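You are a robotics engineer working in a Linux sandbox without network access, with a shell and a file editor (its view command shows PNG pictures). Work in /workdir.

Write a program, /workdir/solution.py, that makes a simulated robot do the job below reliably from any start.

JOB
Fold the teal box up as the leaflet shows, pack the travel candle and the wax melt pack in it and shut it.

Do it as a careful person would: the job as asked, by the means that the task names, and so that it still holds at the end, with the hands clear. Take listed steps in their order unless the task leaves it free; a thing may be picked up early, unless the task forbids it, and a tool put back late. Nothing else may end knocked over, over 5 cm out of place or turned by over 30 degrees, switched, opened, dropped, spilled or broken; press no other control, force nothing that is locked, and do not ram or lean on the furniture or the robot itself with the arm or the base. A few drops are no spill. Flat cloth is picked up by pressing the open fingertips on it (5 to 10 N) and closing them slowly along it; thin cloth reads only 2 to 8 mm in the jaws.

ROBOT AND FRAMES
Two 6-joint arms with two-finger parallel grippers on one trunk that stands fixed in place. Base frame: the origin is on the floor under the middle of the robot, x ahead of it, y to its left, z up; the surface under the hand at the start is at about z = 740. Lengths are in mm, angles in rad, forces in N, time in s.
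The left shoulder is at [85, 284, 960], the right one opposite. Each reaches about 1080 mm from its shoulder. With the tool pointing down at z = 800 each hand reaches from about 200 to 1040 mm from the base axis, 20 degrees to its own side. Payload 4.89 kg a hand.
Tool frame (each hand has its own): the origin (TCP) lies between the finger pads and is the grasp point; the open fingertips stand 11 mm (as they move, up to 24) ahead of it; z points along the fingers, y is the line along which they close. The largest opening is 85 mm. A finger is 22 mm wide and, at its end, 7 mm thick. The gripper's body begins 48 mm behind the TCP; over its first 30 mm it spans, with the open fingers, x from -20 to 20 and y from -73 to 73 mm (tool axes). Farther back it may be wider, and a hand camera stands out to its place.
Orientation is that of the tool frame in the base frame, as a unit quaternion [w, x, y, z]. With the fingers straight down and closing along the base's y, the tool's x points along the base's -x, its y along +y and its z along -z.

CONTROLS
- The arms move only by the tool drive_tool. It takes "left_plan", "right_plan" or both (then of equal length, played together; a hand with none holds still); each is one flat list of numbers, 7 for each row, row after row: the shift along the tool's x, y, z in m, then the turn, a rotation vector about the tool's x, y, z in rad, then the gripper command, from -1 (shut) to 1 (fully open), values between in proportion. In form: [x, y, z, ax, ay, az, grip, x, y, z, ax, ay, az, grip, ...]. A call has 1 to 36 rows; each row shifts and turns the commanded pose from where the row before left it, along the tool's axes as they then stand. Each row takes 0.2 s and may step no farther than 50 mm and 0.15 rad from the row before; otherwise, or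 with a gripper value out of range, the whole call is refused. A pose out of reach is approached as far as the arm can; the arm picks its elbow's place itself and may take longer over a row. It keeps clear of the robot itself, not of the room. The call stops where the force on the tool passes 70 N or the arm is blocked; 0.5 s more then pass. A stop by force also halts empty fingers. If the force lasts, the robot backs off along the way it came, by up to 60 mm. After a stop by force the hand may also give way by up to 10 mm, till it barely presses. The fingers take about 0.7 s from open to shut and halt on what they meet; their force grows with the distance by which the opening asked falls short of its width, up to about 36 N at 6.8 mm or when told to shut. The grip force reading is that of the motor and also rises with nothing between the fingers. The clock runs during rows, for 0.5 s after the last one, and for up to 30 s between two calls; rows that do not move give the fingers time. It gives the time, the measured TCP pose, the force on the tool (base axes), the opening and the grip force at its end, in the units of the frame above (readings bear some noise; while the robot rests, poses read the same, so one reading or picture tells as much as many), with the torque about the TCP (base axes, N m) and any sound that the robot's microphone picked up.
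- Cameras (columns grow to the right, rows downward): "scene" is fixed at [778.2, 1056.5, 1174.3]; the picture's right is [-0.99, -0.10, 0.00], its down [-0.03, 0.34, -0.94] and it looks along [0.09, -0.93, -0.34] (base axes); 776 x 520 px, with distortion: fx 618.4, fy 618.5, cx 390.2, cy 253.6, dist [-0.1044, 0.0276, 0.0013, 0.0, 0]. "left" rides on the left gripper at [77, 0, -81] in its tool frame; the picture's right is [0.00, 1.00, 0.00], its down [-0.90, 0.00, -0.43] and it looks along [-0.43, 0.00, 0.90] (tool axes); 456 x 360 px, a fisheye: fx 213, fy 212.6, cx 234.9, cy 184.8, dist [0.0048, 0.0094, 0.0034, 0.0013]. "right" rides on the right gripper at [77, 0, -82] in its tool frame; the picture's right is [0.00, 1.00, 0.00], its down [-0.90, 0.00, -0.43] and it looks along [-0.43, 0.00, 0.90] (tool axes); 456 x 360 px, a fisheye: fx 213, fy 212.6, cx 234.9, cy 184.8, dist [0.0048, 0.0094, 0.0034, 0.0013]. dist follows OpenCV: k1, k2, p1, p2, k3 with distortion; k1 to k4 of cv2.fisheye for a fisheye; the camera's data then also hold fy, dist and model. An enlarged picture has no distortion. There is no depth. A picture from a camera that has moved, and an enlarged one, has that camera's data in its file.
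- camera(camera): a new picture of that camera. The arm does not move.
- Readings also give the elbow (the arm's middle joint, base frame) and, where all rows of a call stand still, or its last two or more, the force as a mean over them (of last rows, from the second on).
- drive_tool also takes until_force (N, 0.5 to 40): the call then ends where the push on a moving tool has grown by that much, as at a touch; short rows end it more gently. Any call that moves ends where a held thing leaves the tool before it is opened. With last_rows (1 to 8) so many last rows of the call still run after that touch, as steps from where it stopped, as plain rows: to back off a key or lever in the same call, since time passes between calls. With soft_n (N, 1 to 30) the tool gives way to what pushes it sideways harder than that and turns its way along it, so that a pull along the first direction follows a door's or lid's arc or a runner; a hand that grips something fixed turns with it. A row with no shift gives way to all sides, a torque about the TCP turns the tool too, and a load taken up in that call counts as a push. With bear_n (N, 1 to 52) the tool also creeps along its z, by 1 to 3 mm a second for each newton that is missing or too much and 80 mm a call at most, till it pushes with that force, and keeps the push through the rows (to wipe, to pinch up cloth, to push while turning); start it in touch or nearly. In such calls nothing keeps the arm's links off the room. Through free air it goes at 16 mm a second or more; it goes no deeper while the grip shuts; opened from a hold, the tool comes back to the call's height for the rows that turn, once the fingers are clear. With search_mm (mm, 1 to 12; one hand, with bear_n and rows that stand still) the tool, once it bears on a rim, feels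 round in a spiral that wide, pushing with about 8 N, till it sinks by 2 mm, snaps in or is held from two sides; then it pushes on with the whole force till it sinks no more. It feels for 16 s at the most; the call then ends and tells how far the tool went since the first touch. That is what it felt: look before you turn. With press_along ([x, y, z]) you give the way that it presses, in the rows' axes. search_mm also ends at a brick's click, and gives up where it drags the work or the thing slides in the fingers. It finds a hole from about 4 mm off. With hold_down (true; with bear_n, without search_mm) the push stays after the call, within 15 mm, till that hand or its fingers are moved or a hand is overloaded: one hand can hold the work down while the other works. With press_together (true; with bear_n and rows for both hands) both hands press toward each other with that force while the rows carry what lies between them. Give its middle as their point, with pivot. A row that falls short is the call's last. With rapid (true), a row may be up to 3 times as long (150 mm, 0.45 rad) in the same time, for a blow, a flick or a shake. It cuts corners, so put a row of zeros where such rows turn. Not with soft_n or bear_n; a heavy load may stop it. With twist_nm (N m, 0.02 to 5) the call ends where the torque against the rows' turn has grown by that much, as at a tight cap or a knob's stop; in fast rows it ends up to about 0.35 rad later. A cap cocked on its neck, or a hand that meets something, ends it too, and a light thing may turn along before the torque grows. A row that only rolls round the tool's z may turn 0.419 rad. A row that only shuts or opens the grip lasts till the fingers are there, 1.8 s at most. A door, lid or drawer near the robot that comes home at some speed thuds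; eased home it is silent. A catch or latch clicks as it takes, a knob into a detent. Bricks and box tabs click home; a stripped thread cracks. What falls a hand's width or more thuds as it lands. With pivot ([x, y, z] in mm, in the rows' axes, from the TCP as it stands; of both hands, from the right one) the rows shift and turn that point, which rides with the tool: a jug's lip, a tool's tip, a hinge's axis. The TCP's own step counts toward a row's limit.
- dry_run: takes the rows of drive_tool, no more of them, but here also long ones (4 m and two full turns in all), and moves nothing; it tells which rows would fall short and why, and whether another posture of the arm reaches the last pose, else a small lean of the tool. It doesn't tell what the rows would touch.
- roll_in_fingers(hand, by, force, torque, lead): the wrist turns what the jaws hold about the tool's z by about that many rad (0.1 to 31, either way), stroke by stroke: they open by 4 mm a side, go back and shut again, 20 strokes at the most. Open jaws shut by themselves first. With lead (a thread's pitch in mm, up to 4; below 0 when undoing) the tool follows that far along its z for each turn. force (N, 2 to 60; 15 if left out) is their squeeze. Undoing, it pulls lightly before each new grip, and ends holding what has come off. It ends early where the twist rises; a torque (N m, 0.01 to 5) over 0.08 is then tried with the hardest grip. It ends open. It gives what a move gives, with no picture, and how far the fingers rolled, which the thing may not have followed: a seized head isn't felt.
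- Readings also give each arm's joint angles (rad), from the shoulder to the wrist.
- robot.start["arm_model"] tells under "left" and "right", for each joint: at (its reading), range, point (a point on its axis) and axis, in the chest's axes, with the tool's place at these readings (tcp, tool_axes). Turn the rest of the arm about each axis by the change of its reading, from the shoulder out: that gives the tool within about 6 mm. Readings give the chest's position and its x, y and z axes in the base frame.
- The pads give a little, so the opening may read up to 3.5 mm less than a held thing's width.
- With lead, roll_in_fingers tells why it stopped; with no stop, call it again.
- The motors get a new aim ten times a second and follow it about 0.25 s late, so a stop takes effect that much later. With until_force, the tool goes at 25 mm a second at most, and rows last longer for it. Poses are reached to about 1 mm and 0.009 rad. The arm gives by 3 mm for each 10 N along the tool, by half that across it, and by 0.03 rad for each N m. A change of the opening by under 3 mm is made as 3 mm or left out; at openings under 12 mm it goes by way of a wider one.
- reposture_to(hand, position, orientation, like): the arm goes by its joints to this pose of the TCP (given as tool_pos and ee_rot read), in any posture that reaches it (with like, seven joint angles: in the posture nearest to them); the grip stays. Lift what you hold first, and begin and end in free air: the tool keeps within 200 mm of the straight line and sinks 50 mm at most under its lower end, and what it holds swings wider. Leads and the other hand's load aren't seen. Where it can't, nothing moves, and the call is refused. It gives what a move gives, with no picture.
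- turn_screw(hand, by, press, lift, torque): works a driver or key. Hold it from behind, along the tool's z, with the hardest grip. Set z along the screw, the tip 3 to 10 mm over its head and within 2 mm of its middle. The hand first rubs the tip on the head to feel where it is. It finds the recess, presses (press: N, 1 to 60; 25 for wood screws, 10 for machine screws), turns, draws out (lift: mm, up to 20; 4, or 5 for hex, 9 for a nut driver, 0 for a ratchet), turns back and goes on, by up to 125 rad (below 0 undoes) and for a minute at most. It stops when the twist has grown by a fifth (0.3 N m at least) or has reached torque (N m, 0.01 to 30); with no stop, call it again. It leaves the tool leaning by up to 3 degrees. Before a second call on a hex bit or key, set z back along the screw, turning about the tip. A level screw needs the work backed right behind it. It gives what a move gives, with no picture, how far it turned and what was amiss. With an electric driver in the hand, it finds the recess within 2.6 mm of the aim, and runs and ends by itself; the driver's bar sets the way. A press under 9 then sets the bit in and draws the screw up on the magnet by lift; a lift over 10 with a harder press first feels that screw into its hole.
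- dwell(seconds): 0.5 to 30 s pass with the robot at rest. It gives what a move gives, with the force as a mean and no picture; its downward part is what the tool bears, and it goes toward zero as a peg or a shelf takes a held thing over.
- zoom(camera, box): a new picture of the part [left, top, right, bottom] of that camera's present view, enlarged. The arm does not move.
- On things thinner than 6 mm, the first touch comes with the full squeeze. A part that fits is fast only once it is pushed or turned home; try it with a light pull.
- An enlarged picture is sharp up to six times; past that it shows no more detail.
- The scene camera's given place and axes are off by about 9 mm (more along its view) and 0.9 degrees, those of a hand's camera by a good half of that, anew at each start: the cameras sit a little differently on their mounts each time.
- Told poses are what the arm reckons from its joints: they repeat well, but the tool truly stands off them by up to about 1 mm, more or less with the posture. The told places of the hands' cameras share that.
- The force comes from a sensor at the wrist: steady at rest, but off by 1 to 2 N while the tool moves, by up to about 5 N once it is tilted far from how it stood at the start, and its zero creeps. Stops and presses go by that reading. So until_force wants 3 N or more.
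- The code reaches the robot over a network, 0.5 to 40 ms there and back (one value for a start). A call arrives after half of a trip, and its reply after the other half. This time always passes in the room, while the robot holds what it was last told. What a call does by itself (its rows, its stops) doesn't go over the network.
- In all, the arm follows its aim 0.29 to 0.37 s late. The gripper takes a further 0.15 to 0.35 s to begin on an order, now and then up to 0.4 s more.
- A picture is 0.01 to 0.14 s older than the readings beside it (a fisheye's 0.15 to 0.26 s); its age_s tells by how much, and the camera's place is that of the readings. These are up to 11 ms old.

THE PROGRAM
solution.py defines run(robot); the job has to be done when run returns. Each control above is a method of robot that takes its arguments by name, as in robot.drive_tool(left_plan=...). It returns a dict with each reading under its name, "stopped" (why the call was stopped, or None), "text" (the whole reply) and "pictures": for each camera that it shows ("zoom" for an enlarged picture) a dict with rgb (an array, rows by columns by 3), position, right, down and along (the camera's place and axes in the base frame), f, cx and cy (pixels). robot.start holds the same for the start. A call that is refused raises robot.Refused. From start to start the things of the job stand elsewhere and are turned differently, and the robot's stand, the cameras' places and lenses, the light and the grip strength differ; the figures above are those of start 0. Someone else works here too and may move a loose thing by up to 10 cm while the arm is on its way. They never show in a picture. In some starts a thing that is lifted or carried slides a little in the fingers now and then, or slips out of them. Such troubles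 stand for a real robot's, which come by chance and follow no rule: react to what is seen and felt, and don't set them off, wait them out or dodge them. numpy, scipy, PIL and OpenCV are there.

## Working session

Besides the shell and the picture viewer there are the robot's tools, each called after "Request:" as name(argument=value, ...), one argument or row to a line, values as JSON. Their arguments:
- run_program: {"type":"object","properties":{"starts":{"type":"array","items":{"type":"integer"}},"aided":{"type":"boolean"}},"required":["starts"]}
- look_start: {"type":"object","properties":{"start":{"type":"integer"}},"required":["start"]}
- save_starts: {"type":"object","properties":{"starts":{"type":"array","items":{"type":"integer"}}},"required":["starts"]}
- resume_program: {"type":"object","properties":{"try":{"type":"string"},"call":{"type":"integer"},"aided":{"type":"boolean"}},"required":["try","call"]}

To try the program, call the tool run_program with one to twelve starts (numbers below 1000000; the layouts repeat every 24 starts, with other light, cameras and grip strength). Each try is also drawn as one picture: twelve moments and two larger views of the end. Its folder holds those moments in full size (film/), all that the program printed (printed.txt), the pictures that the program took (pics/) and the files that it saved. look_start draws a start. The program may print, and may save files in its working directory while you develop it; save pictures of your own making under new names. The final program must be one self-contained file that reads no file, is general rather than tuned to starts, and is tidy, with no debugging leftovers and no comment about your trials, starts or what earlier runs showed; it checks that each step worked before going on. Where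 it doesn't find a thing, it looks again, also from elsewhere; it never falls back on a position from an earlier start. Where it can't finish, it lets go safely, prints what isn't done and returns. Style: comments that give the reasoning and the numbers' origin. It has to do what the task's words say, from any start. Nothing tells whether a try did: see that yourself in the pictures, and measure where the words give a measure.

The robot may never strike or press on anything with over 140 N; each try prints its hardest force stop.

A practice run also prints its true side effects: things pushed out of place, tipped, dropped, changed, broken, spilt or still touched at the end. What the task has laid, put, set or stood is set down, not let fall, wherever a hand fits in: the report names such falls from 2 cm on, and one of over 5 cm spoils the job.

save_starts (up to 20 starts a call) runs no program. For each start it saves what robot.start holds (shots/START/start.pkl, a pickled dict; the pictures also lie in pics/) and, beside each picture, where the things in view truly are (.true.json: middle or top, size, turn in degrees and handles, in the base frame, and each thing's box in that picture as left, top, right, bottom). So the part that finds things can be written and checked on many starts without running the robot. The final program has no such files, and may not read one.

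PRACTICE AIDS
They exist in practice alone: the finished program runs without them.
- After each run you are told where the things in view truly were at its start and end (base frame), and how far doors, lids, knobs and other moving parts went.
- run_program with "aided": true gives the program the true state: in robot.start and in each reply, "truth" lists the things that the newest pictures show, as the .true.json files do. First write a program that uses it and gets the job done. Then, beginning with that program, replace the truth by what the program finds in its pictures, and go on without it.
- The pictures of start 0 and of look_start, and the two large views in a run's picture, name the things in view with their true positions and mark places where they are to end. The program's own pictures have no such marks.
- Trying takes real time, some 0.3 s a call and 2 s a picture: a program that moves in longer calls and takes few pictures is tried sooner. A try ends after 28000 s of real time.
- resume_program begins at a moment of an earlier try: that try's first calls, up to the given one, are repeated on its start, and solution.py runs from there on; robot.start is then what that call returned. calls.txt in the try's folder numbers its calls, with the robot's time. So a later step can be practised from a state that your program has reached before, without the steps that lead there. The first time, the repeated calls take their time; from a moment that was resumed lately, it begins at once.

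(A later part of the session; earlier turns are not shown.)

View /workdir/pics/sheet.png

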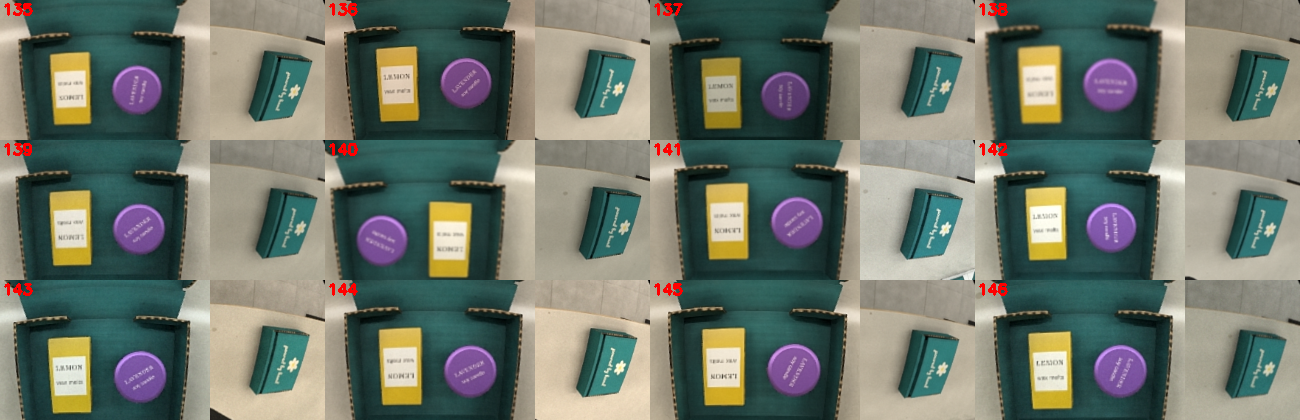

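```bash
cd /workdir && ls -d runs/074* && ls runs/074_*135* && wc -l solution.py && for d in runs/074_*; do echo "== $d"; tail -n 6 $d/printed.txt; done
```

```text
runs/074_start135
runs/074_start136
runs/074_start137
runs/074_start138
runs/074_start139
runs/074_start140
runs/074_start141
runs/074_start142
runs/074_start143
runs/074_start144
runs/074_start145
runs/074_start146
calls.txt
film
film.png
pics
printed.txt
solution.py
1408 solution.py
== runs/074_start135
The travel candle slipped out of the fingers
The box is folded, packed and shut.
== runs/074_start136
The wax melt pack slipped out of the fingers
The box is folded, packed and shut.
== runs/074_start137
The box is folded, packed and shut.
== runs/074_start138
The box is folded, packed and shut.
== runs/074_start139
The box is folded, packed and shut.
== runs/074_start140
The box is folded, packed and shut.
== runs/074_start141
The box is folded, packed and shut.
== runs/074_start142
The box is folded, packed and shut.
== runs/074_start143
The wax melt pack slipped out of the fingers
The box is folded, packed and shut.
== runs/074_start144
The box is folded, packed and shut.
== runs/074_start145
The box is folded, packed and shut.
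== runs/074_start146
The box is folded, packed and shut.
```

```bash
cd /workdir && md5sum solution.py runs/074_*/solution.py | awk '{print $1}' | sort | uniq -c; python3 -m py_compile solution.py && echo compiled; echo '--- file access / aid / trial mentions:'; grep -nEi 'open\(|imread|imwrite|pickle|np\.load|np\.save|truth|\btrial|start [0-9]+|run [0-9]{2,}|debug|TODO' solution.py; echo '--- imports'; grep -nE '^(import|from) ' solution.py; echo '--- prints'; grep -n 'print(' solution.py; echo '--- head'; sed -n 1,40p solution.py
```

```text
     13 0431958679fc4aab58726201552e9230
compiled
--- file access / aid / trial mentions:
--- imports
11:import contextlib
12:import itertools
13:import re
14:from collections import namedtuple
16:import cv2
17:import numpy as np
18:from scipy.optimize import least_squares
19:from scipy.spatial.transform import Rotation
--- prints
389:def shows_print(placed, view, pixels):
412:        keep = keep[shows_print(placed, view, pixels[keep] + offset * normals[keep]) == (offset < 0)]
485:        rim = ~shows_print(placed, view, view.pixels(outer)) & shows_print(placed, view, view.pixels(inner))
526:        scores += [shows_print(p, view, pixels) @ evidence for p in placed]
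828:            print(f"The {item.name} slipped out of the fingers")
1395:            print(f"Could not {title}: {trouble}")
1406:            print("Not done: " + "; ".join(title for title, _ in STEPS[number:]))
1408:    print("The box is folded, packed and shut.")
--- head
"""Fold the teal mailer box, pack the candle and the wax melts in it and shut it.

A flat card gives the fingers no hold, so the blank is slid until the panels to be raised hang
over the table's near edge. One hand then holds the card down while the other lifts a panel from
below. The hand cameras fit a hinged model of the box before and after every fold.

Lengths are in mm, angles in degrees, forces in N. The box frame has its origin on the table under
the middle of the base, x along the front wall and y toward the lid. Places on the box are given in
it, and follow from the panels' outlines in `make_panels` and the finger's size (22 by 7 mm).
"""
import contextlib
import itertools
import re
from collections import namedtuple

import cv2
import numpy as np
from scipy.optimize import least_squares
from scipy.spatial.transform import Rotation

TABLE = 740.0  # height of the table top, from the robot's description
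CARD = 3.0     # thickness of the board; its creases hinge at half of that
HANDS = {"left": 1, "right": -1}  # sign of the base's y on each hand's own side


class Trouble(Exception):
    """A step has gone wrong, and has to be begun anew or given up."""


# ---------------------------------------------------------------- frames and tool poses

def vec(*values):
    return np.array(values, float)


def heading(azimuth):
    return vec(np.cos(np.radians(azimuth)), np.sin(np.radians(azimuth)), 0)


def spin(axis, angle):
```

View /workdir/runs/074_start135/film.png

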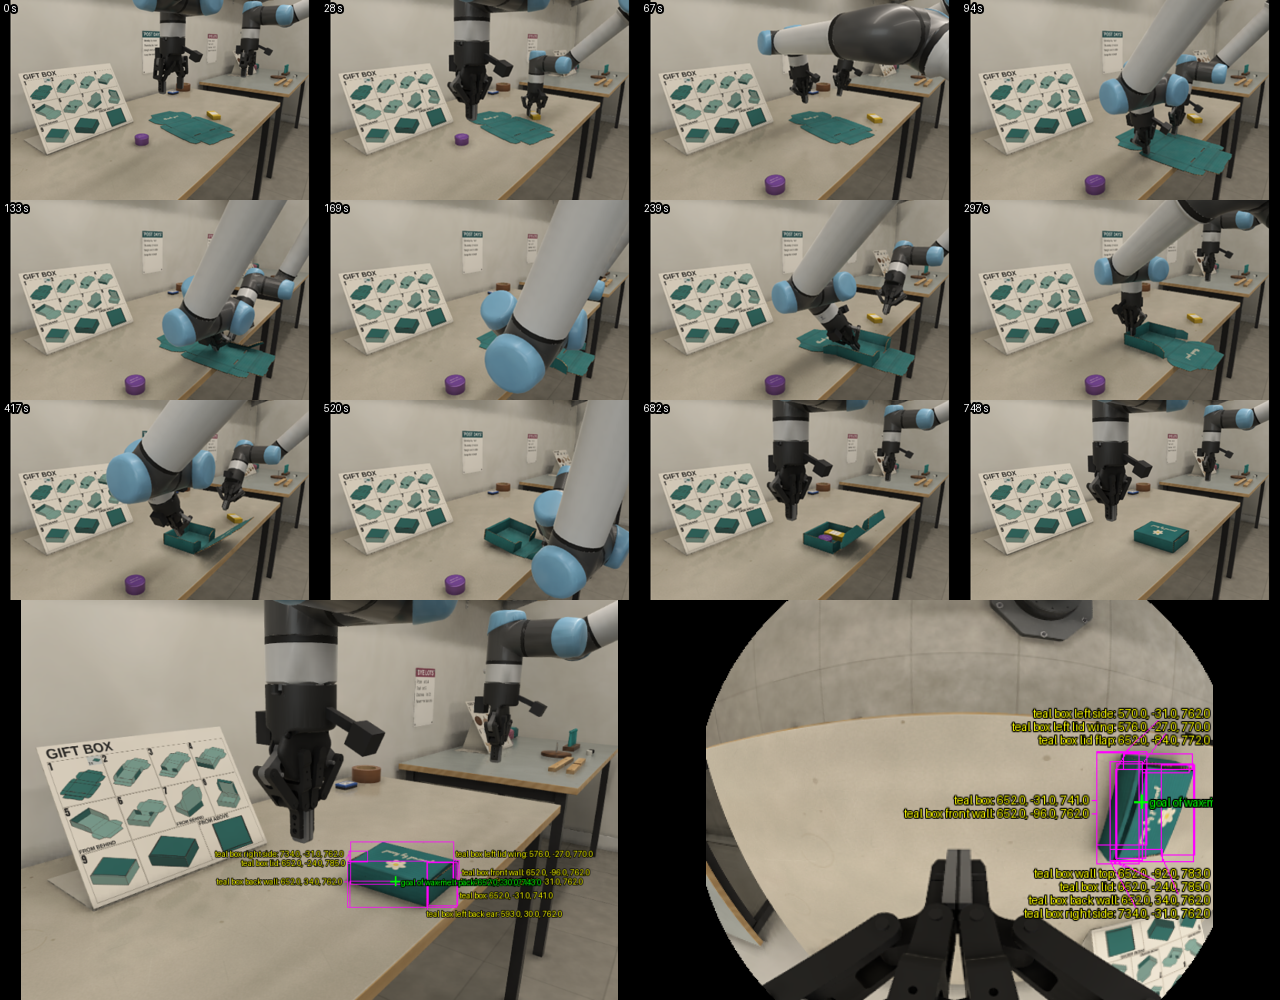

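View /workdir/runs/074_start136/film.png

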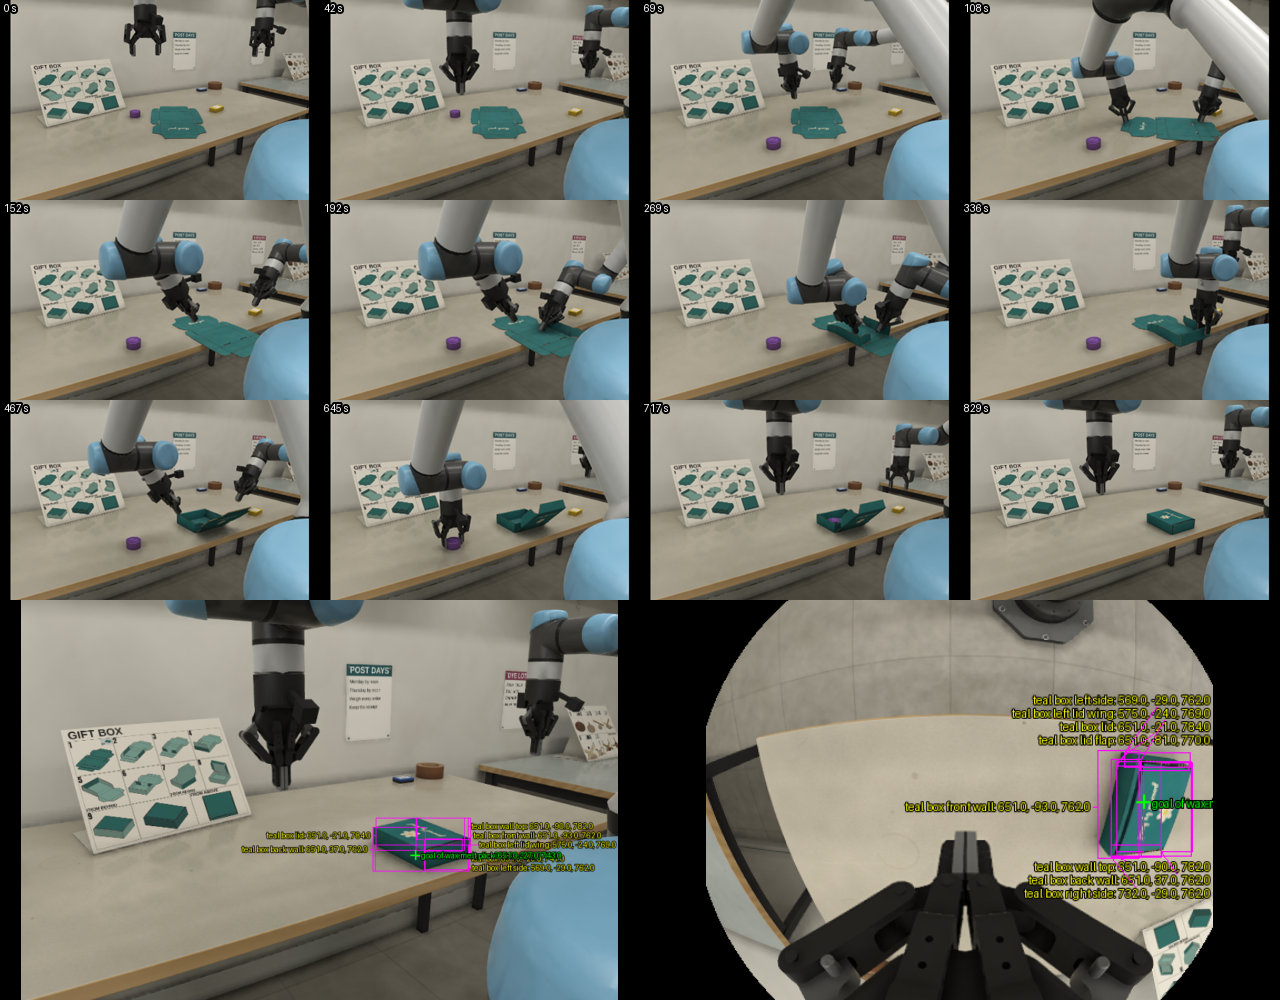

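View /workdir/runs/074_start143/film.png

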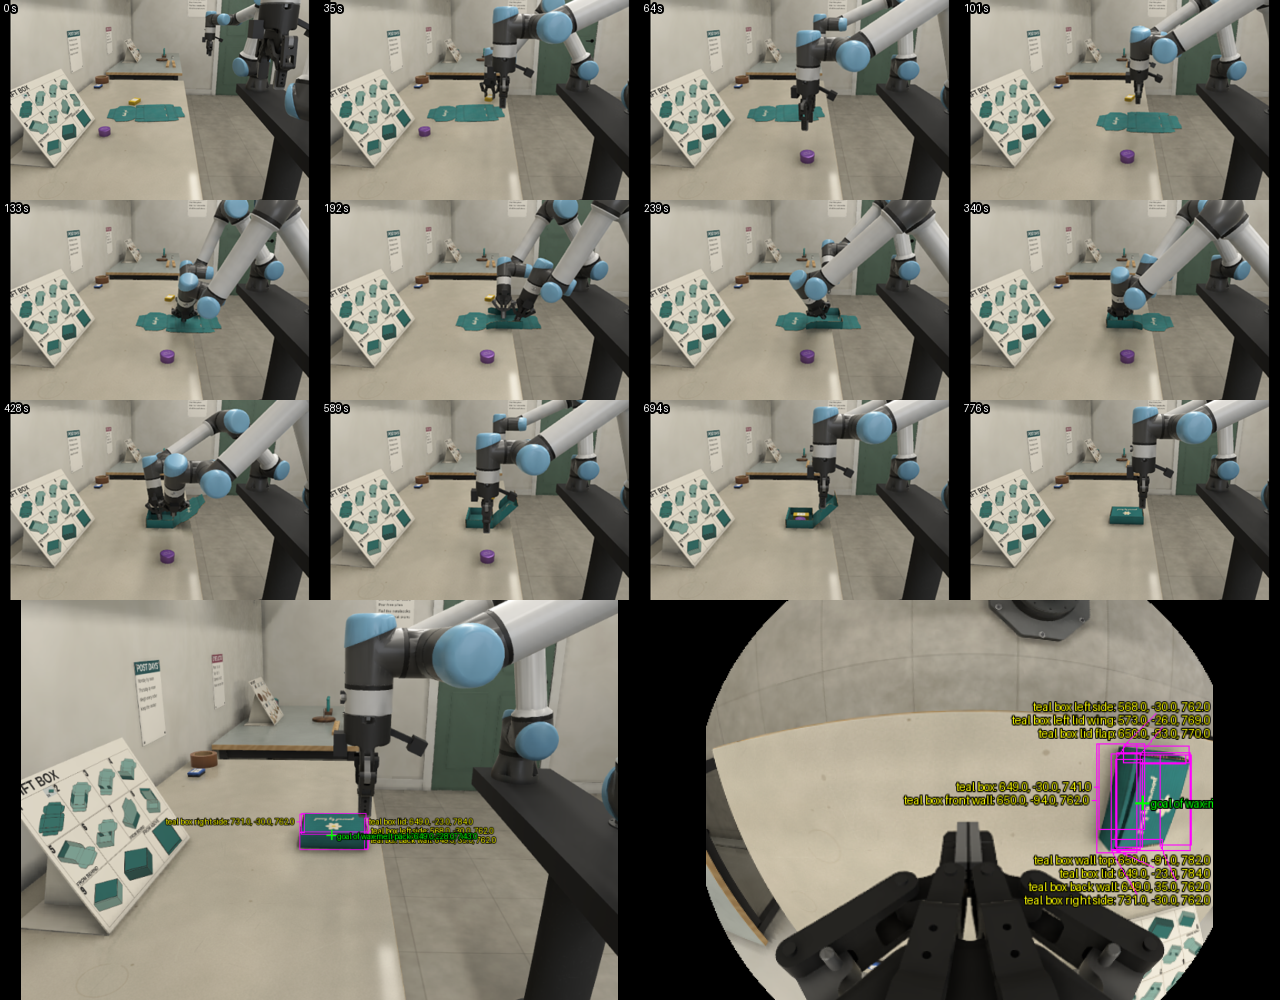

